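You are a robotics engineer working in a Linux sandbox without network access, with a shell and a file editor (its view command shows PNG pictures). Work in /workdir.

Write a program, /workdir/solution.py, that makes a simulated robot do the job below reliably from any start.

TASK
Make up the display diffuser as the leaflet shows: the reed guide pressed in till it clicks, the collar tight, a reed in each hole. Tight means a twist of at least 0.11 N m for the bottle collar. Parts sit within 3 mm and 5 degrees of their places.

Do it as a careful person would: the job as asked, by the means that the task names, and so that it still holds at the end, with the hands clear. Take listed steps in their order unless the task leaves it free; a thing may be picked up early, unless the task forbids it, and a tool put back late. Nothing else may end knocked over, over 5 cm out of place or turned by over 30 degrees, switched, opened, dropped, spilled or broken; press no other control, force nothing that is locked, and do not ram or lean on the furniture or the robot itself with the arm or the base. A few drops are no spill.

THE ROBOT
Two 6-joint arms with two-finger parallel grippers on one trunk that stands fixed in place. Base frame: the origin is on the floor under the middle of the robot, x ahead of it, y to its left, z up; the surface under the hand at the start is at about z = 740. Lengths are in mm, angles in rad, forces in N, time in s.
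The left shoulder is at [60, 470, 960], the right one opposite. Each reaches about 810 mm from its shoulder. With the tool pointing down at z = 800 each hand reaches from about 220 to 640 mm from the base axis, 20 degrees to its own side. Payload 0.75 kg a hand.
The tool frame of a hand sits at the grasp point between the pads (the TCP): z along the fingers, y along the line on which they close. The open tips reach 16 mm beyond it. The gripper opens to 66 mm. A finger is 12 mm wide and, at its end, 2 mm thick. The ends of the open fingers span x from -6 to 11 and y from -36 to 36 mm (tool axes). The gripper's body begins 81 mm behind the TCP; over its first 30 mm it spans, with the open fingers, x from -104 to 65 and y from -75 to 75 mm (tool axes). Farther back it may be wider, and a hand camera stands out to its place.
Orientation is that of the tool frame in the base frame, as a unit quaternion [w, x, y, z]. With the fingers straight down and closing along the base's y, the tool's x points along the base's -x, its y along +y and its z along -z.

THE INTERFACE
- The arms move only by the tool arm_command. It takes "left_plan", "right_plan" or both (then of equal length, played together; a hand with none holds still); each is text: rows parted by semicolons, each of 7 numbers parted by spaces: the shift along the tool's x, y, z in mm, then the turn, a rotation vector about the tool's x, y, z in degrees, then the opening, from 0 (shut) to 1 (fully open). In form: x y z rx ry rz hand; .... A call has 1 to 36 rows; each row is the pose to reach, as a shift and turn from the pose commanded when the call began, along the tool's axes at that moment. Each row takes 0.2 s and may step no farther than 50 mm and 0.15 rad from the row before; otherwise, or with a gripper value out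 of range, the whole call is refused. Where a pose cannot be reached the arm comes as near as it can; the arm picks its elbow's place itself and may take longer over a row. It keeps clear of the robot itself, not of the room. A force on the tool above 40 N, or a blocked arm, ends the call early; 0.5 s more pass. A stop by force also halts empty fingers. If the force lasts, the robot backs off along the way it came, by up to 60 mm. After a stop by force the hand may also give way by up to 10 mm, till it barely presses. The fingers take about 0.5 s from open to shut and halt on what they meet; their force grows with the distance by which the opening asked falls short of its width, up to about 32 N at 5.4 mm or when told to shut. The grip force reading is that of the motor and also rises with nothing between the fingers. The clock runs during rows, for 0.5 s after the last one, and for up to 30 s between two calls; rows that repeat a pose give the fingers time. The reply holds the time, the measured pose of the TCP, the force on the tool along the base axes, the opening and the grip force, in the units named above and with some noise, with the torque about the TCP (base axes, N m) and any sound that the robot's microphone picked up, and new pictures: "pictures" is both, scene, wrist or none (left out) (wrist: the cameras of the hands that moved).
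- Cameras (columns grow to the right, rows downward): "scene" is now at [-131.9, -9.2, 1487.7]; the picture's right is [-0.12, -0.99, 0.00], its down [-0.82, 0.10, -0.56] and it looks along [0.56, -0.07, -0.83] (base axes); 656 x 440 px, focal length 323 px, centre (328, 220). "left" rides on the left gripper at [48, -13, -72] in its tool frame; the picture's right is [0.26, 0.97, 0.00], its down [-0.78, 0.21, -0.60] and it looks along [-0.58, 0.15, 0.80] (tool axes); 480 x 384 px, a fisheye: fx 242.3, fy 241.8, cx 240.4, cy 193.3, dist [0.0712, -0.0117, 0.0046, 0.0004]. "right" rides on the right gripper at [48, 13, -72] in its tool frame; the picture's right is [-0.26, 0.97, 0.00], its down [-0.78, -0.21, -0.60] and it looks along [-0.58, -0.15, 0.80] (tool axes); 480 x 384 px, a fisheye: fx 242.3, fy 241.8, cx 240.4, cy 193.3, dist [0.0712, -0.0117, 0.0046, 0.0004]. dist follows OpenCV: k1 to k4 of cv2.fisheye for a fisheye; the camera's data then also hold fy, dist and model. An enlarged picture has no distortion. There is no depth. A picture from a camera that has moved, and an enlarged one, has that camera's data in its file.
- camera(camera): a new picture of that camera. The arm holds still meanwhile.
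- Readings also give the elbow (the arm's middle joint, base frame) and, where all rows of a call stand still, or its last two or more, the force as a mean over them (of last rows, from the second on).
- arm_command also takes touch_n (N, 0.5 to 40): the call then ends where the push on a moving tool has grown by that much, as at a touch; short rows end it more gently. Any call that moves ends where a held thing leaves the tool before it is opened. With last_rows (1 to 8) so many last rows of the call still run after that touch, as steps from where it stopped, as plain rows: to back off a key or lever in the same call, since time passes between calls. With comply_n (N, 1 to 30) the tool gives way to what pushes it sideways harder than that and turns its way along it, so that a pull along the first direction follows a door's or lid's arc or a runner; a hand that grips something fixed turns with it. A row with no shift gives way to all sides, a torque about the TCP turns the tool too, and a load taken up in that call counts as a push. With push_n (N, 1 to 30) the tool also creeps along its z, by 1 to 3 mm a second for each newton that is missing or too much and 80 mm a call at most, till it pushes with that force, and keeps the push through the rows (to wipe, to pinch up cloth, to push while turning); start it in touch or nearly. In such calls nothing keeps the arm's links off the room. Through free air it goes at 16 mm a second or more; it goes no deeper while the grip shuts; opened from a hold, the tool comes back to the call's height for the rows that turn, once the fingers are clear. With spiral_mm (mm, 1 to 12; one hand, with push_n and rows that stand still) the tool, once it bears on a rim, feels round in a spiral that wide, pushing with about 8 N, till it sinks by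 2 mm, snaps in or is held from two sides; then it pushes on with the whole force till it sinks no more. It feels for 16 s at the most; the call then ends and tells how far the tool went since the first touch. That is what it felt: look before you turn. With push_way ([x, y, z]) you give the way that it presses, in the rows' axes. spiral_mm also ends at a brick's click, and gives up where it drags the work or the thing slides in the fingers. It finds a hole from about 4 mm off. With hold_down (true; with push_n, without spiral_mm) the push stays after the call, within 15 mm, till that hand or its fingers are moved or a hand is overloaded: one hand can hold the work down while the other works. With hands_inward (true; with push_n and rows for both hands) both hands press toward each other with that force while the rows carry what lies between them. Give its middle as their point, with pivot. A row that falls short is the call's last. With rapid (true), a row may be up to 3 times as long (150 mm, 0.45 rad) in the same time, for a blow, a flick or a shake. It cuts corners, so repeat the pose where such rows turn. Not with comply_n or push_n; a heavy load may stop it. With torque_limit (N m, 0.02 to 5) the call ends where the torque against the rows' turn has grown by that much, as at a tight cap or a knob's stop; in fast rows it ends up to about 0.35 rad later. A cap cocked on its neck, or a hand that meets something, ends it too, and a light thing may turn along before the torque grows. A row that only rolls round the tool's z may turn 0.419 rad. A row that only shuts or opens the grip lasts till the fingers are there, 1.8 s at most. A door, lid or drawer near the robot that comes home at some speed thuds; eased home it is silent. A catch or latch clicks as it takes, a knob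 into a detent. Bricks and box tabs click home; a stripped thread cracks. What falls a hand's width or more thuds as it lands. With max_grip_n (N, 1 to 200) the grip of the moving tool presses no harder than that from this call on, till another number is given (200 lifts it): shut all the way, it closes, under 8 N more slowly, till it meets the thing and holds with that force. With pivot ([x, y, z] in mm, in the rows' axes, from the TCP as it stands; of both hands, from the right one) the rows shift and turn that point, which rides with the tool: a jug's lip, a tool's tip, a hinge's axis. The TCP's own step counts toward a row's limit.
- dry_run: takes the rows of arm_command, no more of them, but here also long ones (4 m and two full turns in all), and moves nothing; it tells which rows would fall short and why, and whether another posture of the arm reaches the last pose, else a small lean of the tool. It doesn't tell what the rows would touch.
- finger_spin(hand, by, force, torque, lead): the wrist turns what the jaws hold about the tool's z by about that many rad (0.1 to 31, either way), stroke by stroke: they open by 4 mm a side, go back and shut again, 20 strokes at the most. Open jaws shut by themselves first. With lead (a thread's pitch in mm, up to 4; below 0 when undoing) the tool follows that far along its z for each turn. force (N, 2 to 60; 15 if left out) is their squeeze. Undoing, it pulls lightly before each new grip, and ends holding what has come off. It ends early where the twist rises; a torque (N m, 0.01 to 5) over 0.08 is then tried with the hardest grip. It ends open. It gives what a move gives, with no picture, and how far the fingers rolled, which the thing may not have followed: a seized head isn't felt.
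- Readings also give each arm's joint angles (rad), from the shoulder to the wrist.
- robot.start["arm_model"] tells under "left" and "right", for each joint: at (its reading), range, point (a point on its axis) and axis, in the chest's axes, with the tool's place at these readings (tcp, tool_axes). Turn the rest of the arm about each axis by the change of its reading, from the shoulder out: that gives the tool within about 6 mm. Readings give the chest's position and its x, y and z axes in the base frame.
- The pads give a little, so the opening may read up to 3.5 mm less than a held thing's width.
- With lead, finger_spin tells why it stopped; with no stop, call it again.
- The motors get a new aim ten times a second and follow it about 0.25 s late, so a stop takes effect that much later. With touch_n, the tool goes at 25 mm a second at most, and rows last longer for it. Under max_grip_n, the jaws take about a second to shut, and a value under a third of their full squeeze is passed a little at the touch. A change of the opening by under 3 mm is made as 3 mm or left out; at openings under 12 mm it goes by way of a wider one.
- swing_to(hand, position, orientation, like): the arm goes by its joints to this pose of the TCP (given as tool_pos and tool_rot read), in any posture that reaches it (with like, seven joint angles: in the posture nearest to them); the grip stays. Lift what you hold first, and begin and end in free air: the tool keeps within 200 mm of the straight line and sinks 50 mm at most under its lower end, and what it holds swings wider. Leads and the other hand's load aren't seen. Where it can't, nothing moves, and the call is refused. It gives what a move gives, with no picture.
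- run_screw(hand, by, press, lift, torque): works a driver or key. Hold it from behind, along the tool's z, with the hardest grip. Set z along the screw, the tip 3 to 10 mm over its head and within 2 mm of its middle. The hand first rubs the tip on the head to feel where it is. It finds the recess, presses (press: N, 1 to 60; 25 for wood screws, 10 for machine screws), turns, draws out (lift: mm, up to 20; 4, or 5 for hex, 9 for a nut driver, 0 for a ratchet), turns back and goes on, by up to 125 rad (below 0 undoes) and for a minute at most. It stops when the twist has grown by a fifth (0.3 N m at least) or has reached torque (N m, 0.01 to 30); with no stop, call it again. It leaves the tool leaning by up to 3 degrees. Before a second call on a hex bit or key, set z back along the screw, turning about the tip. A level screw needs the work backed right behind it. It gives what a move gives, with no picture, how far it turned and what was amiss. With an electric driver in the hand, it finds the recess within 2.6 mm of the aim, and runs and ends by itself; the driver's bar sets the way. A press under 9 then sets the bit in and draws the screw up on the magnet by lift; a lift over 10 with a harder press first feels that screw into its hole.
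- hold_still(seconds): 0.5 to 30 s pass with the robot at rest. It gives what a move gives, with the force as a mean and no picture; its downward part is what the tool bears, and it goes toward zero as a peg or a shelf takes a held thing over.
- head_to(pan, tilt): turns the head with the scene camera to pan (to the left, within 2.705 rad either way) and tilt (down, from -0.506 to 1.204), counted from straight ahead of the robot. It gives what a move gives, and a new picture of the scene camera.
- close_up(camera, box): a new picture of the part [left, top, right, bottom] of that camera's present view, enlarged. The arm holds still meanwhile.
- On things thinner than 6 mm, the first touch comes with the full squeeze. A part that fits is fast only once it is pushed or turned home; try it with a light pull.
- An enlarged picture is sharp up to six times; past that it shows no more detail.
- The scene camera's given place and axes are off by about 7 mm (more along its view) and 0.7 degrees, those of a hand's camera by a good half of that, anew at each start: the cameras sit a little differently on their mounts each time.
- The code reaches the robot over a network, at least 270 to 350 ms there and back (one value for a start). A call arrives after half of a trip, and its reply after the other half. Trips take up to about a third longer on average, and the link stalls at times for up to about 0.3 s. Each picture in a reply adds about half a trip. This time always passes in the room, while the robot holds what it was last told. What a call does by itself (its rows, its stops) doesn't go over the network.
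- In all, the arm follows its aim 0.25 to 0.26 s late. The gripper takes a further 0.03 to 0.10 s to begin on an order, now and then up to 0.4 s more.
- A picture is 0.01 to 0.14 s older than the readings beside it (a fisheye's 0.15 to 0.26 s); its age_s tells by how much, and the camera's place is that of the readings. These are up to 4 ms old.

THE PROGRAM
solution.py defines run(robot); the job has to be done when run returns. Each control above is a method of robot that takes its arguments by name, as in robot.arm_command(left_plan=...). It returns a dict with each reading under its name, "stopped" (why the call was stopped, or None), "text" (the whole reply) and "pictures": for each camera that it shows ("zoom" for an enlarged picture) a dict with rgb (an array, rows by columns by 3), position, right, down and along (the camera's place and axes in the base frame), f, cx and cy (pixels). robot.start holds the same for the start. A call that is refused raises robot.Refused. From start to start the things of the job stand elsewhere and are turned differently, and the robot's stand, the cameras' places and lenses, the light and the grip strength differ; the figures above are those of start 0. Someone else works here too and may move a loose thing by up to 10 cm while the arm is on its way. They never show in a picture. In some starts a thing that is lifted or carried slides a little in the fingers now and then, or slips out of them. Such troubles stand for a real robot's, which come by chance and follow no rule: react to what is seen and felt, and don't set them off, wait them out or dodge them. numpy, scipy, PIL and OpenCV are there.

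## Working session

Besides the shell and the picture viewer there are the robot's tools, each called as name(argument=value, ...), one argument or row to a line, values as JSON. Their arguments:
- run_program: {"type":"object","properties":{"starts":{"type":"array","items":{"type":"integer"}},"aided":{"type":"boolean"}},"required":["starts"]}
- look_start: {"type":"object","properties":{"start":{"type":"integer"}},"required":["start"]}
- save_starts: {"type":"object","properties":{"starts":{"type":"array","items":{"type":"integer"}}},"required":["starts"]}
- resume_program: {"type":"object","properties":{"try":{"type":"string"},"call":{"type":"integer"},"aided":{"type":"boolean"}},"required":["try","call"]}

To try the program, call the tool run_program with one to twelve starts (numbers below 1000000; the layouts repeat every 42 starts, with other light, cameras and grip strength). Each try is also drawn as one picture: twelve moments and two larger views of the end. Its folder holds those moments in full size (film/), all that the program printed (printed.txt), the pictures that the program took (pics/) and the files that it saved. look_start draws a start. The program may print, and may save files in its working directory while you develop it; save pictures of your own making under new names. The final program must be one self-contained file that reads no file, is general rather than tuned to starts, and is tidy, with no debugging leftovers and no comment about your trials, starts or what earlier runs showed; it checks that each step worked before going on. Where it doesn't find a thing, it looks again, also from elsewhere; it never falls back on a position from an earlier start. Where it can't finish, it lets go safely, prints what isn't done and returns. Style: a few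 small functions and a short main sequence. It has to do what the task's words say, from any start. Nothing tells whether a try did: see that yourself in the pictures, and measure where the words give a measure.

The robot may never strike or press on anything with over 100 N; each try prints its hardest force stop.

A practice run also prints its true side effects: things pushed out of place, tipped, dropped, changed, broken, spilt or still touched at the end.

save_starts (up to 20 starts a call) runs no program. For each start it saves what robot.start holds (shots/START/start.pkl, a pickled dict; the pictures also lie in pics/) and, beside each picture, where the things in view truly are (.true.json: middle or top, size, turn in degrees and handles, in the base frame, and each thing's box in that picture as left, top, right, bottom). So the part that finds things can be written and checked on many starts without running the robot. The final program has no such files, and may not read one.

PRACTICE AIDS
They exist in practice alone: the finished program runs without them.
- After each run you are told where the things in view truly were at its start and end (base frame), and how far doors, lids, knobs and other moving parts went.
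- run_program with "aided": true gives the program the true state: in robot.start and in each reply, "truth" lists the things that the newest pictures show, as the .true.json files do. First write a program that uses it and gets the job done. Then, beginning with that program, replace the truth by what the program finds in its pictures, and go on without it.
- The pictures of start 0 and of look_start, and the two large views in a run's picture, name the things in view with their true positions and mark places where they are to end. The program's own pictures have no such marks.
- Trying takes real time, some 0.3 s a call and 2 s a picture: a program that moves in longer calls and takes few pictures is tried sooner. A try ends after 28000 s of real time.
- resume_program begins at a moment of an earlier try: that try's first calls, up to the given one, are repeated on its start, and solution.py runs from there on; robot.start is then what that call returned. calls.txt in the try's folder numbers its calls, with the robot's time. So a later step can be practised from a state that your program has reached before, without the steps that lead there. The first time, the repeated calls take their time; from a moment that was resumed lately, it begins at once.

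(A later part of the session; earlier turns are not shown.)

View /tmp/m.png

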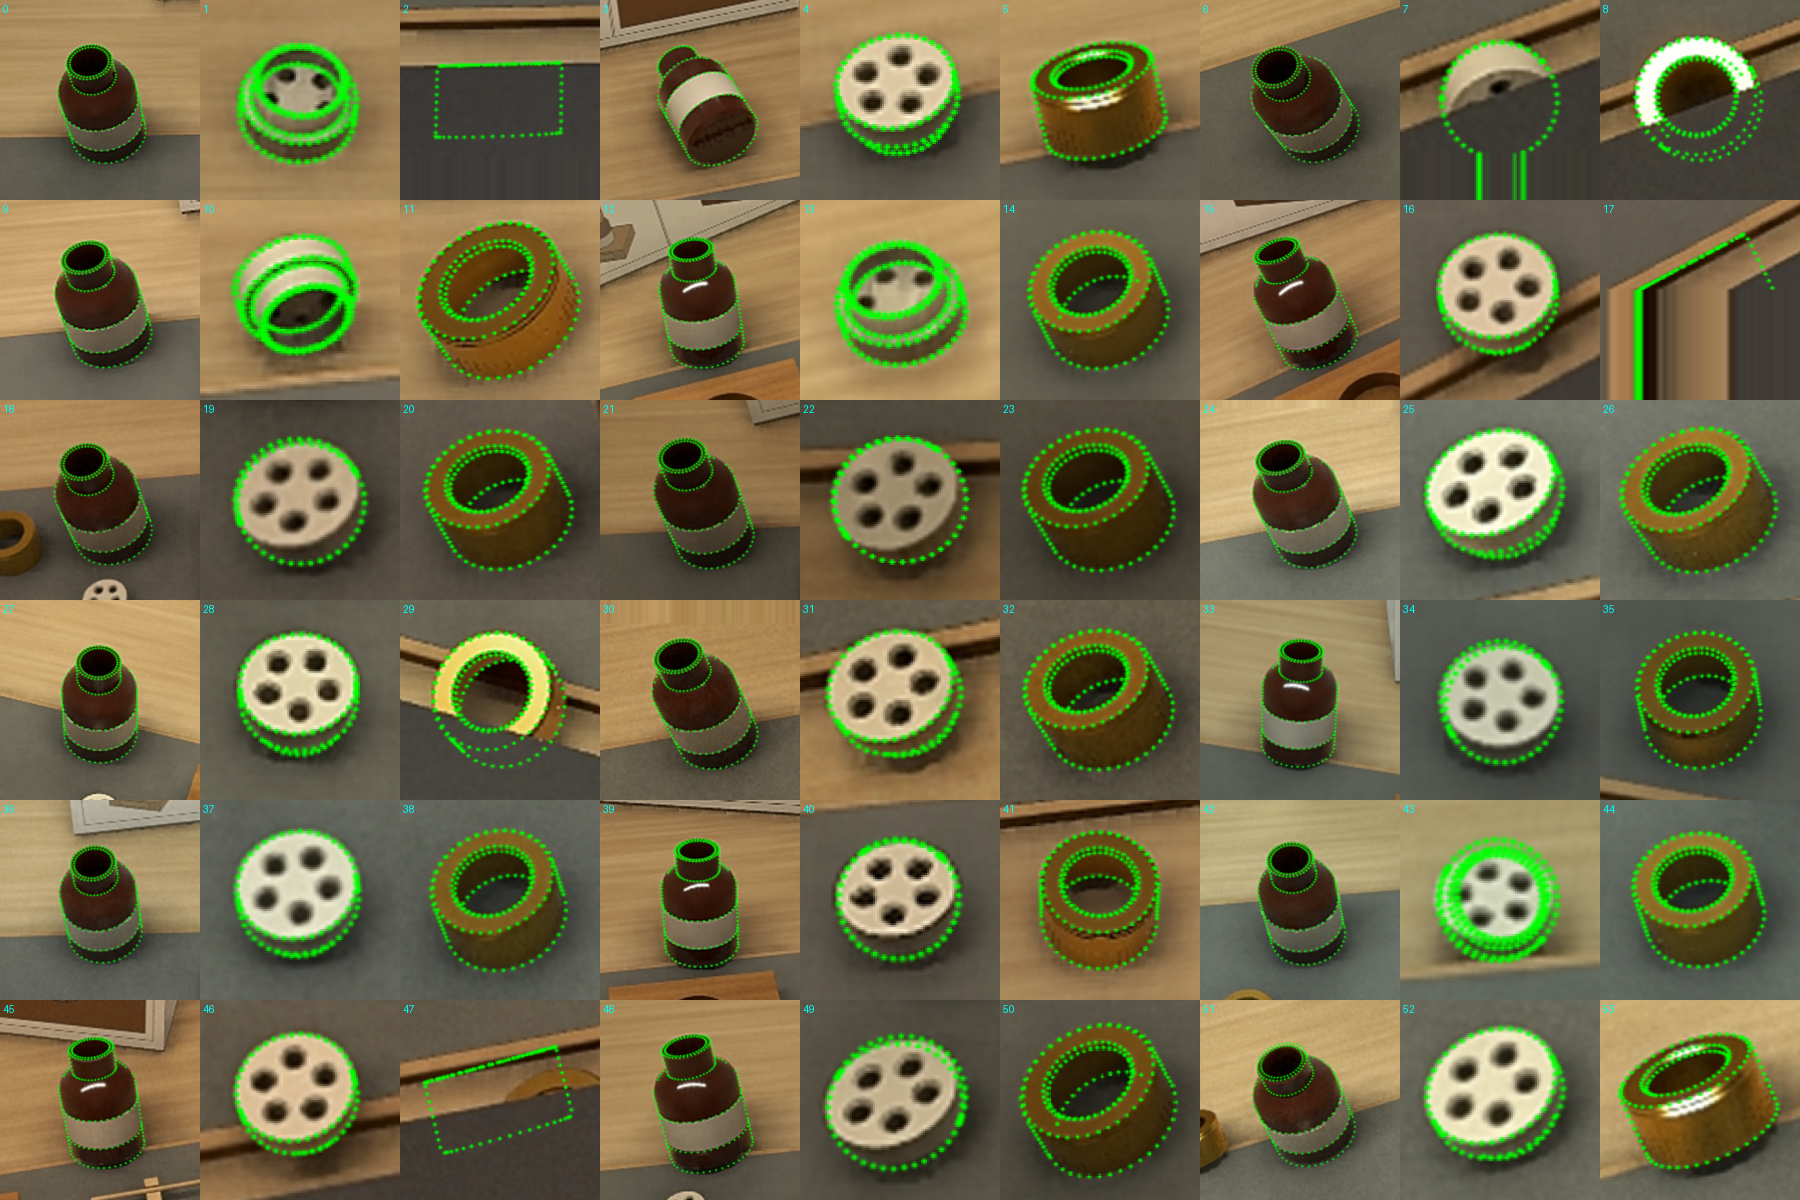

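```bash
cd /workdir; wc -l src/* dev/*.py; cat dev/mk.sh; cat src/p0_head.py src/p1_view.py
```

```text
   106 src/p0_head.py
   195 src/p1_view.py
   266 src/p2_arm.py
    90 src/p3_board.py
    94 src/p4_parts.py
    14 dev/a1.py
    14 dev/a2.py
    16 dev/a3.py
    32 dev/a4.py
    51 dev/base.py
     8 dev/calls.py
    24 dev/e1.py
    35 dev/e10.py
    11 dev/e11.py
    22 dev/e12.py
    46 dev/e13.py
    23 dev/e14.py
    24 dev/e2.py
    41 dev/e3.py
    29 dev/e4.py
    32 dev/e5.py
    18 dev/e6.py
    60 dev/e7.py
    50 dev/e8.py
    24 dev/e9.py
    34 dev/hook.py
    29 dev/kin.py
    41 dev/lib.py
    14 dev/mont.py
    10 dev/seen.py
     8 dev/t1.py
    23 dev/t10.py
     7 dev/t11.py
    12 dev/t12.py
    19 dev/t13.py
    12 dev/t2.py
    13 dev/t20.py
    32 dev/t21.py
    22 dev/t22.py
     7 dev/t3.py
    33 dev/t4.py
    13 dev/t5.py
    24 dev/t6.py
    23 dev/t7.py
    13 dev/t8.py
    14 dev/t9.py
    45 dev/util.py
   115 dev/vis.py
  1888 total
#!/bin/bash
cd /workdir; f=""; for e in "$@"; do f="$f dev/$e.py"; done
cat src/p*.py dev/hook.py $f > solution.py; python3 -m py_compile solution.py
"""Make up the display diffuser: bottle, reed guide, collar, five reeds."""
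import copy
from collections import namedtuple

import cv2
import numpy as np
from scipy.optimize import least_squares
from scipy.spatial.transform import Rotation

UP = np.array([0.0, 0.0, 1.0])


class Failed(Exception):
    """A step cannot be finished."""


# ---------------------------------------------------------------- geometry

def unit(v):
    v = np.asarray(v, float)
    return v / (np.linalg.norm(v, axis=-1, keepdims=True) + 1e-12)


def length(v):
    return np.linalg.norm(v, axis=-1)


def turn(vector):
    return Rotation.from_rotvec(vector).as_matrix()


def turn_of(matrix):
    return Rotation.from_matrix(matrix).as_rotvec()


def turn_onto(a, b):
    """The least turn that takes direction a onto direction b."""
    return turn(unit(np.cross(a, b)) * angle(a, b))


def angle(a, b):
    return np.arccos(np.clip(np.sum(unit(a) * unit(b), -1), -1, 1))


def heading(azimuth):
    return np.stack([np.cos(azimuth), np.sin(azimuth), 0.0 * azimuth], -1)


def frame(axis):
    """A frame whose z is the given axis."""
    x = unit(np.cross([0.31, 0.93, 0.17], axis))
    return np.column_stack([x, np.cross(axis, x), axis])


def line(a, b, count):
    """Points and tangents along a straight edge."""
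    a, b = np.array(a, float), np.array(b, float)
    steps = (np.arange(count)[:, None] + 0.5) / count
    return a + steps * (b - a), np.tile(unit(b - a), (count, 1))


def circle(centre, radius, count):
    """Points and tangents round a level circle."""
    a = np.arange(count) * 2 * np.pi / count
    out = np.column_stack([np.cos(a), np.sin(a), 0 * a])
    return np.array(centre) + radius * out, np.cross(UP, out)


def joined(pieces):
    return tuple(np.concatenate(column) for column in zip(*pieces))



def facing(azimuth, pitch, roll=0.0):
    """The axes of a tool that leans by pitch from straight down toward azimuth."""
    return Rotation.from_euler('ZYZ', np.stack(np.broadcast_arrays(azimuth, np.pi - pitch, roll), -1)).as_matrix()


def bearing(v):
    return np.arctan2(v[..., 1], v[..., 0])


def grid(*ranges):
    """All combinations of the values, one column for each range."""
    return [column.ravel() for column in np.meshgrid(*ranges, indexing='ij')]


def box(xs, ys, zs):
    return np.column_stack(grid(xs, ys, zs)).astype(float)


class Body:
    """A thing of some shape at the place p with the axes R."""

    def __init__(self, shape, p, R=np.eye(3)):
        self.shape, self.p, self.R = shape, np.array(p, float), R

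    @property
    def axis(self):
        return self.R[:, 2]

    def at(self, points):
        return self.p + np.asarray(points) @ self.R.T

    def hull(self):
        return self.at(self.shape.corners)

# ---------------------------------------------------------------- pictures

class View:
    """A picture with the place p and the axes R of its camera."""

    def __init__(self, picture):
        self.p = np.array(picture['position'], float)
        axes = np.column_stack([picture['right'], picture['down'], picture['along']])
        self.R = Rotation.from_matrix(axes).as_matrix()
        self.f = np.array([picture['f'], picture.get('fy', picture['f'])])
        self.c = np.array([picture['cx'], picture['cy']]) - 0.5
        self.fisheye = np.r_[1, picture['dist']][::-1] if picture.get('model') == 'fisheye' else None
        self.rgb = picture['rgb']
        self.size = np.array(self.rgb.shape[1::-1])
        self.tone = cv2.GaussianBlur(np.sqrt(self.rgb.astype(np.float32) + 4), (0, 0), 0.7)
        self.hidden = np.zeros(self.rgb.shape[:2], np.uint8)

    def without_robot(self):
        """Leave out what is as dark as the robot."""
        bright = cv2.blur(self.rgb.max(2), (3, 3))
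        self.hidden = cv2.dilate(np.uint8(bright < 0.24 * np.percentile(bright, 90)), np.ones((5, 5)))
        return self

    def without(self, solids):
        """The view with the outlines of these convex solids left out."""
        view = copy.copy(self)
        view.hidden = self.hidden.copy()
        for points in solids:
            points = points[(points - self.p) @ self.R[:, 2] > 8]
            if len(points):
                outline = cv2.convexHull(np.int32(np.clip(self.project(points), -9999, 9999)))
                cv2.fillConvexPoly(view.hidden, outline, 1)
                cv2.polylines(view.hidden, [outline], True, 1, 7)
        return view

    def in_warmth(self):
        """The view with edges only where warm colours meet cold ones."""
        view = copy.copy(self)
        view.tone = np.dstack([5 * self.warmth()] * 3)
        return view

    def warmth(self):
        red, _, blue = cv2.split(cv2.GaussianBlur(self.rgb.astype(np.float32), (0, 0), 1))
        return (red - blue) / (red + blue + 40)

    def placed(self, p, R):
        view = copy.copy(self)
        view.p, view.R = p, R
        return view

    def project(self, points):
        c = (points - self.p) @ self.R
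        if self.fisheye is None:
            return c[..., :2] / np.maximum(c[..., 2:], 1e-3) * self.f + self.c
        off = np.arctan2(length(c[..., :2]), c[..., 2])
        return unit(c[..., :2]) * (off * np.polyval(self.fisheye, off ** 2))[..., None] * self.f + self.c

    def ray(self, pixels):
        m = (np.asarray(pixels, float) - self.c) / self.f
        off = np.arctan(length(m))
        for _ in range(0 if self.fisheye is None else 8):
            off = length(m) / np.polyval(self.fisheye, off ** 2)
        return np.concatenate([unit(m) * np.sin(off)[..., None], np.cos(off)[..., None]], -1) @ self.R.T

    def on_level(self, pixels, z):
        rays = self.ray(pixels)
        return self.p + rays * ((z - self.p[2]) / rays[..., 2:])

    def sample(self, image, pixels):
        flat = np.clip(pixels.reshape(-1, 2), -9, 9999).astype(np.float32)
        grid = np.resize(flat, (len(flat) // 512 + 1, 512, 2))
        values = cv2.remap(image, grid, None, cv2.INTER_LINEAR, borderMode=cv2.BORDER_REPLICATE)
        return values.reshape(-1, *image.shape[2:])[:len(flat)].reshape(*pixels.shape[:-1], *image.shape[2:])

    def shows(self, pixels):
        inside = np.all((pixels > 2) & (pixels < self.size - 3), -1)
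        return inside & (self.sample(self.hidden, pixels) == 0)

    def normals(self, points, tangents):
        pixels = self.project(points)
        along = unit(self.project(points + 0.1 * tangents) - pixels)
        return pixels, along[..., ::-1] * [-1, 1]

    def nearest_edges(self, pixels, normals, reach):
        """How far along its normal the picture's edge lies from each pixel, and that edge's strength."""
        steps = np.arange(-reach - 1, reach + 1.01, 0.5)
        across = pixels[:, None] + steps[:, None] * normals[:, None]
        aside = normals[:, None, ::-1] * [1, -1]
        profile = sum(self.sample(self.tone, across + k * aside) for k in (-1, 0, 1)) / 3
        slope = length(profile[:, 2:] - profile[:, :-2])
        before, here, after = slope[:, :-2], slope[:, 1:-1], slope[:, 2:]
        merit = np.minimum(here, 1 + 0.1 * here) * np.exp(-0.5 * (steps[2:-2] / reach) ** 2)
        merit *= (here >= before) & (here >= after)
        best = np.arange(len(pixels)), merit.argmax(1)
        bend = np.minimum(before[best] - 2 * here[best] + after[best], -1e-6)
        shift = steps[2:-2][best[1]] + 0.25 * (before[best] - after[best]) / bend
        return shift, here[best] * (merit[best] > 0)


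def close_up(robot, camera, view, around, radius):
    """An enlarged picture of a ball round a point, from the camera whose whole picture is placed like view."""
    half = np.clip(view.f[0] * radius / length(around - view.p), 30, view.size[1] / 2 - 1) * np.array([1, 1])
    middle = np.clip(view.project(around), half, view.size - half)
    box = np.rint(np.r_[middle - half, middle + half]).astype(int).tolist()
    return View(robot.close_up(camera=camera, box=box)['pictures']['zoom'])


Fit = namedtuple('Fit', 'p R support count weight')


def fit_edges(views, edges, p, R, spread, reaches, faint=0.25):
    """Move a body from the pose (p, R) until its edges lie on those of the pictures.

    edges(eye) gives their points and tangents in the body's own frame; spread is how far off each
    part of the pose may be, and reaches how many pixels away the edges are looked for, round by round.
    """
    spread, moved = np.array(spread, float), np.zeros(6)
    for reach in reaches:
        gaps, slopes, count = [], [], 0
        for view in views:
            points, tangents = edges((view.p - p) @ R)
            points = points @ R.T
            pixels, normals = view.normals(p + points, tangents @ R.T)
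            shift, strength = view.nearest_edges(pixels, normals, reach)
            push = np.sum((view.project(p + points + 0.01 * np.eye(3)[:, None]) - pixels) * normals, -1).T / 0.01
            seen = view.shows(pixels)
            count += seen.sum()
            gaps.append(-shift[seen & (strength > faint)])
            slopes.append(np.hstack([push, np.cross(points, push)])[seen & (strength > faint)] * spread)
        gap, slope, step = np.concatenate(gaps), np.concatenate(slopes), np.zeros(6)
        for width in reach / np.array([2.0, 3, 3, 4, 5, 5]):
            trust = 4 / (1 + ((gap + slope @ step) / width) ** 2) ** 2
            weight = slope.T @ (trust[:, None] * slope) + np.eye(6)
            step = -np.linalg.solve(weight, slope.T @ (trust * gap) + moved)
        moved += step
        p, R = p + (step * spread)[:3], turn((step * spread)[3:]) @ R
    support = np.sum(np.abs(gap + slope @ step) < 0.4 * reaches[-1]) / max(count, 1)
    return Fit(p, R, support, count, weight / np.outer(spread, spread))


class Match:
    """Tells how well the edges of a picture bear out a body near a point, with so many mm of slack."""

    def __init__(self, view, point, slack):
        self.view = view
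        scale = view.f[0] / length(point - view.p)
        blur = max(0.12 * scale, 0.5)
        tone = cv2.GaussianBlur(view.tone, (0, 0), blur)
        dx, dy = (cv2.Sobel(tone, -1, *order) * np.hypot(blur, 1) / 8 for order in ((1, 0), (0, 1)))
        xx, xy, yy = ((a * b).sum(2) for a, b in ((dx, dx), (dx, dy), (dy, dy)))
        self.maps = []
        for c, s in heading(np.arange(12) * np.pi / 12)[:, :2].tolist():
            across = np.abs(c * c * xx + 2 * c * s * xy + s * s * yy)
            strength = np.maximum(np.sqrt(across) - 2 * np.sqrt(np.abs(xx + yy - across)), 0)
            merit = strength / (strength + 0.15)
            spread = cv2.dilate(merit, cv2.getStructuringElement(cv2.MORPH_ELLIPSE, (2 * int(slack * scale) + 1,) * 2))
            near = cv2.blur(spread, (int(8 * scale) | 1,) * 2)
            self.maps.append(np.pad((spread - 0.5 * near - 0.2) * (view.hidden == 0), 1))
        self.maps = np.array(self.maps)

    def merits(self, body, shifts):
        """The merit of the body at each of these shifts."""
        points, tangents = body.shape.edges((self.view.p - body.p) @ body.R)
        pixels, normals = self.view.normals(body.at(points), tangents @ body.R.T)
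        moves = self.view.project(body.p + shifts) - self.view.project(body.p)
        x, y = (np.clip(pixels[:, k] + moves[:, k, None] + 1.5, 0, self.view.size[k] + 1).astype(int) for k in (0, 1))
        return self.maps[np.rint(bearing(normals) * 12 / np.pi).astype(int) % 12, y, x].sum(1) / np.sqrt(len(points))


def search(views, bodies, shifts, slack, spread, tries):
    """Try these poses of a body with these shifts, fit the most promising to the pictures, and give the best."""
    rough, fine = ([Match(view, bodies[0].p, mm) for view in views] for mm in (slack, 0.3))
    merits = np.array([sum(match.merits(body, shifts) for match in rough) for body in bodies])
    reach = max(3, 1.3 * slack * max(view.f[0] / length(bodies[0].p - view.p) for view in views))
    promise, axes, found = merits.max(1), np.array([body.axis for body in bodies]), []
    for _ in range(min(tries, len(bodies))):
        k = promise.argmax()
        promise -= 0.6 * (angle(axes, axes[k]) < 0.5)
        promise[k], body = -np.inf, bodies[k]
        fit = fit_edges(views, body.shape.edges, body.p + shifts[merits[k].argmax()], body.R, spread, np.geomspace(reach, 2, 5))
        body = Body(body.shape, fit.p, fit.R)
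        body.merit = sum(match.merits(body, np.zeros((1, 3)))[0] for match in fine)
        body.support, body.count = fit.support, fit.count
        found.append(body)
    return max(found, key=lambda body: body.merit)


def search_near(views, body, far, tilt):
    """Find a body again, within so many mm and rad of where it is thought to be."""
    sight, steps = frame(unit(body.p - views[-1].p)), np.arange(-far, far + 0.1, 1.0)
    bodies = [Body(body.shape, body.p + depth * far * sight[:, 2], turn(tilt * body.R @ [a, b, 0]) @ body.R)
              for a, b, depth in box((0, -1, 1), (0, -1, 1), (0, -0.6, 0.6))]
    shifts = box(steps, steps, steps[::2] / 2 if len(views) > 1 else 0) @ sight.T
    return search(views, bodies, shifts, 0.8, [2, 2, 2, 0.05, 0.05, 0.05], 5)
```

```bash
cd /workdir; cat src/p2_arm.py
```

```text
# ---------------------------------------------------------------- arms

UPPER_ARM, FOREARM, HAND = np.array([59.5, 0, 300]), 300.0, 199.75
LOWEST = np.array([-3.05, -1.81, 0.45, -3.05, -1.83, -3.05])
HIGHEST = np.array([3.05, 1.22, 3.10, 3.05, 2.19, 3.05])
JAWS = 66.0


def forward(q):
    """The TCP from the shoulder, and the tool's axes, for one or many sets of joint angles."""
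    upper = Rotation.from_euler('ZY', q[..., :2])
    fore = Rotation.from_euler('ZY', np.stack([q[..., 0], q[..., 1] + q[..., 2]], -1))
    R = (fore * Rotation.from_euler('ZYZ', q[..., 3:])).as_matrix()
    return upper.apply(UPPER_ARM) + fore.apply(FOREARM * UP) + HAND * R[..., 2], R


def inverse(p, R, near):
    """Joint angles for one or many tool poses, with the wrist posture nearest to near."""
    wrist = p - HAND * R[..., 2]
    a, b, crook = length(UPPER_ARM), FOREARM, angle(UPPER_ARM, UP)
    bend = np.arccos(np.clip((length(wrist) ** 2 - a * a - b * b) / (2 * a * b), -1, 1))
    waist = np.arctan2(wrist[..., 1], wrist[..., 0])
    shoulder = angle(wrist, UP) - crook - np.arctan2(b * np.sin(bend), a + b * np.cos(bend))
    fore = Rotation.from_euler('ZY', np.stack([waist, shoulder + bend + crook], -1)).as_matrix()
    M = np.swapaxes(fore, -1, -2) @ R
    one, other = (np.stack([waist, shoulder, bend + crook, np.arctan2(s * M[..., 1, 2], s * M[..., 0, 2]),
                            s * np.arccos(np.clip(M[..., 2, 2], -1, 1)),
                            np.arctan2(s * M[..., 2, 1], -s * M[..., 2, 0])], -1) for s in (1, -1))
    return np.where(np.abs(one - near)[..., 3:4] <= np.abs(other - near)[..., 3:4], one, other)


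def gravity_levers(q):
    """How hard gravity bears on each joint, from -1 to 1."""
    fore = q[..., 1] + q[..., 2]
    roll, pitch = q[..., 3], q[..., 4]
    return np.stack([0 * fore, (np.sin(q[..., 1] + 0.2) + np.sin(fore)) / 2, np.sin(fore),
                     -np.sin(fore) * np.sin(roll) * np.sin(pitch),
                     np.sin(fore) * np.cos(pitch) + np.cos(fore) * np.cos(roll) * np.sin(pitch), 0 * fore], -1)


def hand_solids(opening):
    """The hand as convex solids in the tool's frame, the two fingers first."""
    slices = [(16.5, -2, 8, 0, 2), (-30, -19, 22, 4, 22), (-50, -27, 28, 6, 27), (-72, -21, 21, 6, 27)]
    finger = np.vstack([box((back, front), (inner, outer), z) for z, back, front, inner, outer in slices])
    finger[:, 1] += opening / 2
    bracket = np.vstack([box(x, (-27, 27), z) for x, z in ((-40, -135), (-40, -110), (-104, -90), (-117, -113), (-70, -139))])
    return [finger, finger * [1, -1, 1], bracket, box((-21, 28), (-77, 77), (-101, -71)),
            box((20, 64), (-25, 25), (-97, -72)), box((-40, 37), (-37, 37), (-235, -100))]


class Arm:
    """One arm. Its joints stick, and read a little wrong; both are made up for here."""

    SPREAD = np.r_[[0.04] * 6, [0.01] * 6, [15.0, 15.0, 3.0], [5.0] * 3, [0.008] * 3]
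    PLAY = np.array([3.8, 9.5, 7.0, 1.5, 1.5, 5.0]) * 1e-3
    SAG = np.array([0, -23.0, -9.7, -12.0, -7.0, 0]) * 1e-3
    STIFFNESS = np.array([43, 265, 227, 78, 37, 10.4])
    load, trace = 0.0, []

    def __init__(self, robot, name):
        self.robot, self.name = robot, name
        self.side = 1 if name == 'left' else -1
        self.signs = np.array([-self.side, 1, 1, -self.side, 1, -self.side])
        model = robot.start['arm_model'][name]
        self.shoulder = np.add(model['point'][1], np.round(robot.start['chest position']))
        self.errors = np.zeros(len(self.SPREAD))
        self.sightings = []
        self.opening = JAWS
        self.read(robot.start)
        self.aim = self.q.copy()
        p, R = forward(self.q)
        view = View(robot.start['pictures'][name])
        self.mount, self.lens = (R.T @ (view.p - self.shoulder - p), R.T @ view.R), view

    def read(self, reply):
        self.reply = reply
        w, x, y, z = reply[self.name + '_tool_rot']
        self.q = np.delete(reply[self.name + '_joint angles'], 2) * self.signs
        self.refine(np.array(reply[self.name + '_tool_pos']), Rotation.from_quat([x, y, z, w]).as_matrix(), 2e-3)
        self.width = reply[self.name + '_gripper_width']
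        self.force = np.array(reply[self.name + '_contact_force'])
        return reply

    def refine(self, p, R, blur):
        """Sharpen the rounded joint readings with the tool's read pose."""
        places, axes = forward(self.q + np.vstack([np.zeros(6), 1e-4 * np.eye(6)]))
        gaps = np.hstack([(places + self.shoulder - p) / 0.1, turn_of(axes @ R.T) / blur])
        slopes = (gaps[1:] - gaps[0]).T / 1e-4
        self.q = self.q - np.linalg.solve(slopes.T @ slopes + np.eye(6) / 1e-6, slopes.T @ gaps[0])

    def pose(self, q=None, errors=None):
        """The true pose of the tool."""
        q, e = self.q if q is None else q, self.errors if errors is None else errors
        p, R = forward(q + e[:6] + e[6:12] * gravity_levers(q))
        return p + self.shoulder + e[12:15], R

    def joints(self, p, R, near=None):
        """The joint readings at which the tool truly has this pose."""
        e = self.errors
        q = inverse(p - self.shoulder - e[12:15], R, self.q if near is None else near) - e[:6]
        return q - e[6:12] * gravity_levers(q)

    def camera_pose(self, q=None, errors=None):
        e = self.errors if errors is None else errors
        p, R = self.pose(q, e)
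        return p + R @ (self.mount[0] + e[15:18]), R @ turn(e[18:21]) @ self.mount[1]

    def solids(self):
        p, R = self.pose()
        elbow, wrist = np.array(self.reply[self.name + '_elbow']), p - HAND * R[:, 2]
        joint = box((-40, 40), (-40, 40), (-40, 40))
        return [p + solid @ R.T for solid in hand_solids(self.width)] + [np.vstack([elbow + joint, wrist + joint])]

    def command(self, path, **options):
        """Aim the motors at these joint angles, one after the other; true if nothing stopped the arm."""
        p, R = forward(self.aim)
        places, axes = forward(np.array(path))
        rows = np.hstack([(places - p) @ R, np.degrees(turn_of(R.T @ axes))])
        plan = ';'.join(' '.join('%.3f' % v for v in [*row, self.opening / JAWS]) for row in rows)
        reply = self.read(self.robot.arm_command(**{self.name + '_plan': plan}, **options))
        free = not reply['stopped'] and 'out of reach' not in reply['text']
        self.aim = np.array(path[-1]) if free else self.q + self.sag(self.q)
        return free

    def follow(self, path, step=40.0, **options):
        """Like command, with as many rows put in between as the robot needs."""
        rows = [self.aim]
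        for aim in path:
            gap = aim - rows[-1]
            count = int(max(np.abs(gap) @ [650, 650, 450, 200, 200, 0] / step, np.abs(gap).sum() / 0.14)) + 1
            rows += list(rows[-1] + gap * np.arange(1, count + 1)[:, None] / count)
        return all(self.command(rows[i:i + 20], **options) for i in range(1, len(rows), 20))

    def levers(self, q, tip=np.zeros(3)):
        """How far, in metres, a point that rides with the tool rises for each joint's turn."""
        places, axes = forward(q + np.vstack([np.zeros(6), 1e-4 * np.eye(6)]))
        heights = (places + axes @ tip)[:, 2]
        return (heights[1:] - heights[0]) / 0.1

    def sag(self, q):
        """What the aim has to be ahead of the joints to bear the arm and its load."""
        return self.SAG * gravity_levers(q) + self.load * self.levers(q) / self.STIFFNESS

    def aims(self, path):
        """The aims that take the sagging, sticking joints along a path."""
        return [goal + self.sag(goal) + self.PLAY * np.clip((goal - since) / 0.002, -1, 1)
                for since, goal in zip([self.q, *path], path)]

    def swing(self, goal):
        """Go through free air, joint by joint."""
        aim = np.clip(self.aims([goal])[0], LOWEST - [0, 0, 0.1, 0, 0, 0], HIGHEST)
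        p, R = forward(aim)
        x, y, z, w = Rotation.from_matrix(R).as_quat().tolist()
        self.read(self.robot.swing_to(hand=self.name, position=(p + self.shoulder).tolist(), orientation=[w, x, y, z],
                                      like=np.insert(aim * self.signs, 2, 0).tolist()))
        self.aim = aim

    def straight(self, p, R, step=15.0):
        """The joint angles along a straight way to a pose."""
        start, axes = self.pose()
        swivel = turn_of(R @ axes.T)
        count = int(max(length(p - start) / step, length(swivel) / 0.08)) + 1
        path = [self.q]
        for share in np.arange(1, count + 1) / count:
            path.append(self.joints(start + share * (p - start), turn(share * swivel) @ axes, path[-1]))
        return path[1:]

    def glide(self, p, R, step=15.0, **options):
        return self.follow(self.aims(self.straight(p, R, step)), **options)

    def off(self, p, R, tip=np.zeros(3)):
        """How far a point that rides with the tool is from where this pose has it."""
        here, axes = self.pose()
        return here - p + (axes - R) @ tip

    def poise(self, p, R, tip=np.zeros(3), way=-UP, within=0.5):
        """Come to a pose along the given way, again and again till it is met, with every joint ready to go on."""
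        self.goal = goal = self.joints(p, R)
        run_up = goal - self.joints(p - 5 * way, R)
        play = self.PLAY * np.where(run_up > 0, 1, -1)
        aim = goal + self.sag(goal) + play
        for attempt in range(10):
            back = aim - run_up - 2.5 * play
            if not self.follow([back, back, (back + aim) / 2, aim, aim, aim - 0.8 * play * (np.abs(run_up) < 1e-3)]):
                return
            miss = self.off(p, R, tip)
            self.trace.append(miss)
            if max(length(np.cross(miss, way)), abs(miss @ way) / 3) < within * (1 + attempt / 8):
                return
            aim = aim + (goal - self.q) * max(0.9 - 0.2 * attempt, 0.4)

    def advance(self, shift, step=3.0):
        """Move on in a straight line from the pose last come to."""
        p, R = self.pose(self.goal)
        count = int(length(shift) / step - 0.01) + 1
        path = [self.joints(p + shift * k / count, R, self.goal) for k in range(count + 1)]
        self.goal = path[-1]
        return self.follow([self.aim + q - path[0] for q in path[1:]])

    def feel(self, shift, lag=3.0, step=1.5):
        """Move on in short steps, till the tool falls behind; true if it went all the way."""
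        start, way, behind = self.pose()[0], unit(shift), [0.0]
        for k in range(1, int(length(shift) / step) + 12):
            if not self.advance(step * way):
                return False
            gone = (self.pose()[0] - start) @ way
            behind.append(k * step - gone)
            if gone > length(shift) - step / 2 or behind[-1] > min(behind[-5:]) + lag:
                break
        return gone > length(shift) - step / 2

    def bear(self, newtons, over, tip=np.zeros(3)):
        """Press down harder by so much, and keep the tip over its place."""
        aim = self.aim - newtons * self.levers(self.q, tip) / self.STIFFNESS
        p, R = forward(aim)
        here, axes = self.pose()
        return self.follow([inverse(p + 0.6 * (over - here - axes @ tip) * [1, 1, 0], R, aim)])

    def ease(self):
        """Stop pressing."""
        self.follow([(self.aim + self.q + self.sag(self.q)) / 2, self.q + self.sag(self.q)])

    def rest(self, seconds=0.5):
        self.read(self.robot.hold_still(seconds=seconds))

    def grip(self, opening, **options):
        self.opening = opening
        self.command([self.aim] * 2, **options)

    def picture(self, around=None, radius=None):
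        """A picture from the hand's camera: the whole, or a close-up of a ball round a point."""
        if around is None:
            view = View(self.robot.camera(camera=self.name)['pictures'][self.name])
        else:
            view = close_up(self.robot, self.name, self.lens.placed(*self.camera_pose()), around, radius)
        R = view.R @ self.mount[1].T
        self.refine(view.p - R @ self.mount[0], R, 3e-4)
        return view.placed(*self.camera_pose())

    def look(self, board, span=0.0):
        """Take a picture, and learn from the board in it where the hand truly is."""
        self.rest()
        view = self.picture()
        clear = copy.copy(view).without_robot()
        if span:
            clear.R = board.rough_axes(clear, span)
        fit = board.place_camera([clear], (5, 4, 3))
        if fit.support > 0.6 and fit.count > 110:
            self.sightings.append((self.q, fit.p, fit.R, np.linalg.inv(fit.weight)))
            self.learn()
        return view.placed(*self.camera_pose())

    def learn(self):
        """Fit the arm's errors to all sightings of the board, trusting those from near this posture most."""
        q, p, R, scatter = map(np.array, zip(*self.sightings))
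        slack = 0.1 + 0.5 * np.minimum(length(q - self.q), 1)
        floor = slack[:, None, None] ** 2 * np.diag([1, 1, 1, 2e-5, 2e-5, 2e-5])
        whiten = np.linalg.inv(np.linalg.cholesky(scatter + floor))

        def gaps(x):
            places, axes = self.camera_pose(q, x * self.SPREAD)
            gap = np.hstack([places - p, turn_of(axes @ np.swapaxes(R, 1, 2))])
            return np.r_[np.einsum('nij,nj->ni', whiten, gap).ravel(), x]

        self.errors = least_squares(gaps, self.errors / self.SPREAD, loss='soft_l1', f_scale=2).x * self.SPREAD
```

```bash
cd /workdir; cat src/p3_board.py src/p4_parts.py
```

```text
# ---------------------------------------------------------------- the board

TABLE, FELT, PLINTH_TOP = 740.0, 749.0, 773.0
FELT_HALF, PLINTH_HALF, PLINTH_AT = np.array([90.2, 305.5]), np.array([45.0, 60.0]), np.array([10.0, 20.0])
RECESS_RADIUS, RECESS_FLOOR = 28.9, 756.0


class Board:
    """The parts board with the plinth on it: the yardstick for every camera and arm."""

    def __init__(self, centre, yaw):
        self.centre, self.R = np.r_[centre, 0], turn(yaw * UP)
        self.seat = self.at(*PLINTH_AT, RECESS_FLOOR)

    def at(self, x, y, z):
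        return self.centre + self.R @ [x, y, z]

    def corners(self, middle, half, z):
        return [self.at(*(middle + half * signs), z) for signs in ((-1, -1), (1, -1), (1, 1), (-1, 1))]

    def outline(self, eye):
        """The edges between felt and wood, each with the wood on its left."""
        felt, top = self.corners(0, FELT_HALF, FELT), self.corners(PLINTH_AT, PLINTH_HALF, PLINTH_TOP)
        pieces = [line(felt[i], felt[i - 1], (80, 24)[i % 2]) for i in range(4)]
        for a, b in zip(np.roll(top, 1, 0), top):
            drop = (PLINTH_TOP - FELT) * UP * (np.cross(b - a, UP) @ (eye - a) > 0)
            pieces.append(line(a - drop, b - drop, 24))
        return joined(pieces)

    def rough_axes(self, view, span):
        """The camera's axes, turned by up to span, that put wood and felt on their sides of the outline."""
        points, tangents = self.outline(view.p)
        warm = np.pad(np.where(view.hidden, np.nan, view.warmth()), 1, constant_values=np.nan)
        sweep = np.arange(-span, span, 2.5 / view.f[0])
        turns = np.stack(np.meshgrid(sweep, sweep, np.arange(-span, span + 0.01, span / 2)), -1).reshape(-1, 3) @ view.R.T
        on, beside = (view.project((p - view.p) @ turn(turns) + view.p) for p in (points, points + np.cross(UP, tangents)))
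        wood, felt = (np.clip(np.rint(on + k * unit(beside - on)).astype(int) + 1, 0, view.size + 1) for k in (3, -3))
        step = warm[wood[..., 1], wood[..., 0]] - warm[felt[..., 1], felt[..., 0]]
        return turn(turns[np.nansum(np.clip(step, -0.15, 0.15), 1).argmax()]) @ view.R

    def place_camera(self, views, reaches):
        """The pose at which the camera of these views sees the board as they do."""
        eye = views[0].p
        points, tangents = joined([self.outline(eye), circle(self.at(*PLINTH_AT, PLINTH_TOP), RECESS_RADIUS, 48)])
        fit = Fit(eye, np.eye(3), 0, 0, None)
        for shown, rounds in (([view.in_warmth() for view in views], reaches), (views, (2, 2))):
            fit = fit_edges(shown, lambda _: (points - eye, tangents), fit.p, fit.R, [10] * 3 + [0.05] * 3, rounds)
        return fit._replace(p=eye + (eye - fit.p) @ fit.R, R=fit.R.T @ views[0].R)


def find_board(view):
    """Match the board's pattern of felt and wood to a map of the table top."""
    cell = 4.0
    x, y = np.meshgrid(np.arange(50, 850, cell), np.arange(-750, 750, cell), indexing='ij')
    pixels = view.project(np.stack([x, y, 0 * x + FELT], -1))
    warm, seen = view.sample(view.warmth(), pixels), view.shows(pixels)
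    warm = np.clip(warm - np.percentile(warm[seen], 60) + 0.08, -0.08, 0.08) * seen
    near = np.stack(np.meshgrid(np.arange(-50, 51), np.arange(-90, 91), indexing='ij'), -1) * cell
    best = []
    for yaw in np.radians(np.arange(-20, 21, 2)):
        local = near @ turn(yaw * UP)[:2, :2]
        past = np.max(np.abs(local) - FELT_HALF, -1)
        pattern = np.sign(past) * (np.abs(past) < 16) + 0.3 * np.all(np.abs(local - PLINTH_AT) < PLINTH_HALF, -1)
        match = cv2.filter2D(warm.astype(np.float32), -1, pattern, borderType=cv2.BORDER_CONSTANT)
        best.append((match.max(), x.flat[match.argmax()], y.flat[match.argmax()], yaw))
    _, *centre, yaw = max(best)
    return Board(centre, yaw)


class Scene:
    """The camera on the head, placed by the board."""

    def __init__(self, robot):
        self.robot = robot
        self.view = View(robot.camera(camera='scene')['pictures']['scene']).without_robot()
        self.board = find_board(self.view)
        self.view.R = self.board.rough_axes(self.view, 0.02)
        views = [self.picture(self.board.at(0, y, FELT), 120) for y in (-220, 0, 220)]
        fit = self.board.place_camera(views, (12, 8, 5, 4, 3))
        if fit.support < 0.6:
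            raise Failed('the parts board is not to be seen')
        self.view = self.view.placed(fit.p, fit.R)

    def picture(self, around=None, radius=None):
        if around is None:
            view = View(self.robot.camera(camera='scene')['pictures']['scene'])
        else:
            view = close_up(self.robot, 'scene', self.view, around, radius)
        return view.placed(self.view.p, self.view.R)

# ---------------------------------------------------------------- the round parts

class Shape:
    """A turned part, given by the corners (radius, height, sharp) of its section, counter-clockwise."""

    def __init__(self, name, corners):
        corners = np.array(corners, float)
        self.name, self.height, self.radius = name, corners[:, 1].max(), corners[:, 0].max()
        self.section, self.sharp = corners[:, :2] - [0, self.height / 2], corners[:, 2] > 0
        self.sides = np.roll(self.section, -1, 0) - self.section
        self.outward = unit(self.sides)[:, ::-1] * [1, -1]
        self.solid = np.zeros((1000, 400), np.uint8)
        cv2.fillPoly(self.solid, [np.int32(10 * self.section + [0, 500])], 1)
        self.solid = cv2.erode(self.solid, np.ones((3, 3)))
        self.corners = self.rings(16)[0].reshape(-1, 3)

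    def holds(self, points):
        rows, columns = np.clip(10 * points[..., 2] + 500, 0, 999), np.minimum(10 * length(points[..., :2]), 399)
        return self.solid[rows.astype(int), columns.astype(int)] > 0

    def rings(self, count):
        """Points and tangents round every corner of the section."""
        out, tangents = circle([0, 0, 0], 1, count)
        points = self.section[:, None, :1] * out + self.section[:, None, 1:] * UP
        return points, np.broadcast_to(tangents, points.shape), out

    def edges(self, eye):
        """The outline and the sharp corners that an eye sees; all in the part's own frame."""
        points, tangents, out = self.rings(40)
        normals = self.outward[:, None, :1] * out + self.outward[:, None, 1:] * UP
        after, before = (np.sum(n * (eye - points), -1) > 0 for n in (normals, np.roll(normals, 1, 0)))
        shown = ((after != before) | (after & self.sharp[:, None])) & (self.section[:, :1] > 0)
        pieces = [(points[shown], tangents[shown])]
        for (r, z), (dr, dz), (nr, nz) in zip(self.section, self.sides, self.outward):
            graze = (r * nr - nz * (eye[2] - z)) / (nr * length(eye[:2]) + 1e-9)
            for swing in (1, -1) if nr > 0.1 and abs(graze) < 1 and np.hypot(dr, dz) > 2 else ():
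                way = heading(bearing(eye) + swing * np.arccos(graze))
                pieces.append(line(r * way + z * UP, (r + dr) * way + (z + dz) * UP, int(8 * np.hypot(dr, dz) / self.radius) + 1))
        points, tangents = joined(pieces)
        sight = points[:, None] + unit(eye - points)[:, None] * np.geomspace(0.7, 2.5 * self.radius, 40)[:, None]
        free = ~self.holds(sight).any(1)
        return points[free], tangents[free]


BOTTLE = Shape('bottle', [(0, 0, 0), (27, 0, 0), (28, 1.5, 0), (28, 17.4, 1), (28, 41.8, 1), (28, 56.2, 0), (23.2, 64.2, 0),
                          (16, 69, 1), (16, 86, 1), (13.6, 86, 1), (13.6, 40, 0), (0, 40, 0)])
GUIDE = Shape('reed guide', [(0, 7, 0), (11.1, 7, 1), (11.1, 0, 1), (11.9, 0, 1), (12.6, 7, 1), (15, 7, 1), (15, 15, 1),
                             (0, 15, 0)])
COLLAR = Shape('collar', [(17, 0, 1), (21, 0, 1), (21, 23.3, 0), (20.3, 24, 1), (14, 24, 1), (13.2, 23.2, 0), (13.2, 22, 0),
                          (17, 22, 0)])


class Plinth:
    """The block with the round recess; its frame lies in the middle of the recess's floor."""

    name, radius = 'plinth', 75.0
    corners = box((-45, 45), (-60, 60), (-7, 17))

    @staticmethod
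    def edges(eye):
        top = np.array([(-45, -60, 17), (45, -60, 17), (45, 60, 17), (-45, 60, 17)])
        pieces = [circle(17 * UP, 28.9, 48)]
        for a, b in zip(np.roll(top, 1, 0), top):
            pieces.append(line(a, b, 24))
            if np.cross(b - a, UP) @ unit(eye - a) > 0.15:
                pieces += [line(a - 24 * UP, b - 24 * UP, 16), line(a, a - 24 * UP, 5), line(b, b - 24 * UP, 5)]
        return joined(pieces)


class Reed:
    """A thin rod; its frame lies in the middle."""

    name, radius, height = 'reed', 1.5, 200.0
    corners = box((-1.5, 1.5), (-1.5, 1.5), (-100, 100))

    @staticmethod
    def edges(eye):
        side = 1.5 * unit(np.cross(UP, eye))
        return joined([line(k * side - 100 * UP, k * side + 100 * UP, 100) for k in (1, -1)] +
                      [line(z * UP - 0.7 * side, z * UP + 0.7 * side, 5) for z in (100, -100)])


class Mouth:
    """The top of the closed bottle: the collar's ring and the guide's five holes, from the middle of the guide's face."""

    name, radius = 'holes', 21.0
    holes = circle([0, 0, 0], 8.5, 5)[0]
    corners = COLLAR.corners - 10 * UP

    @staticmethod
    def edges(eye):
        points, tangents = COLLAR.edges(eye + 10 * UP)
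        return joined([(points - 10 * UP, tangents)] + [circle(hole, 3.5, 24) for hole in Mouth.holes])
```

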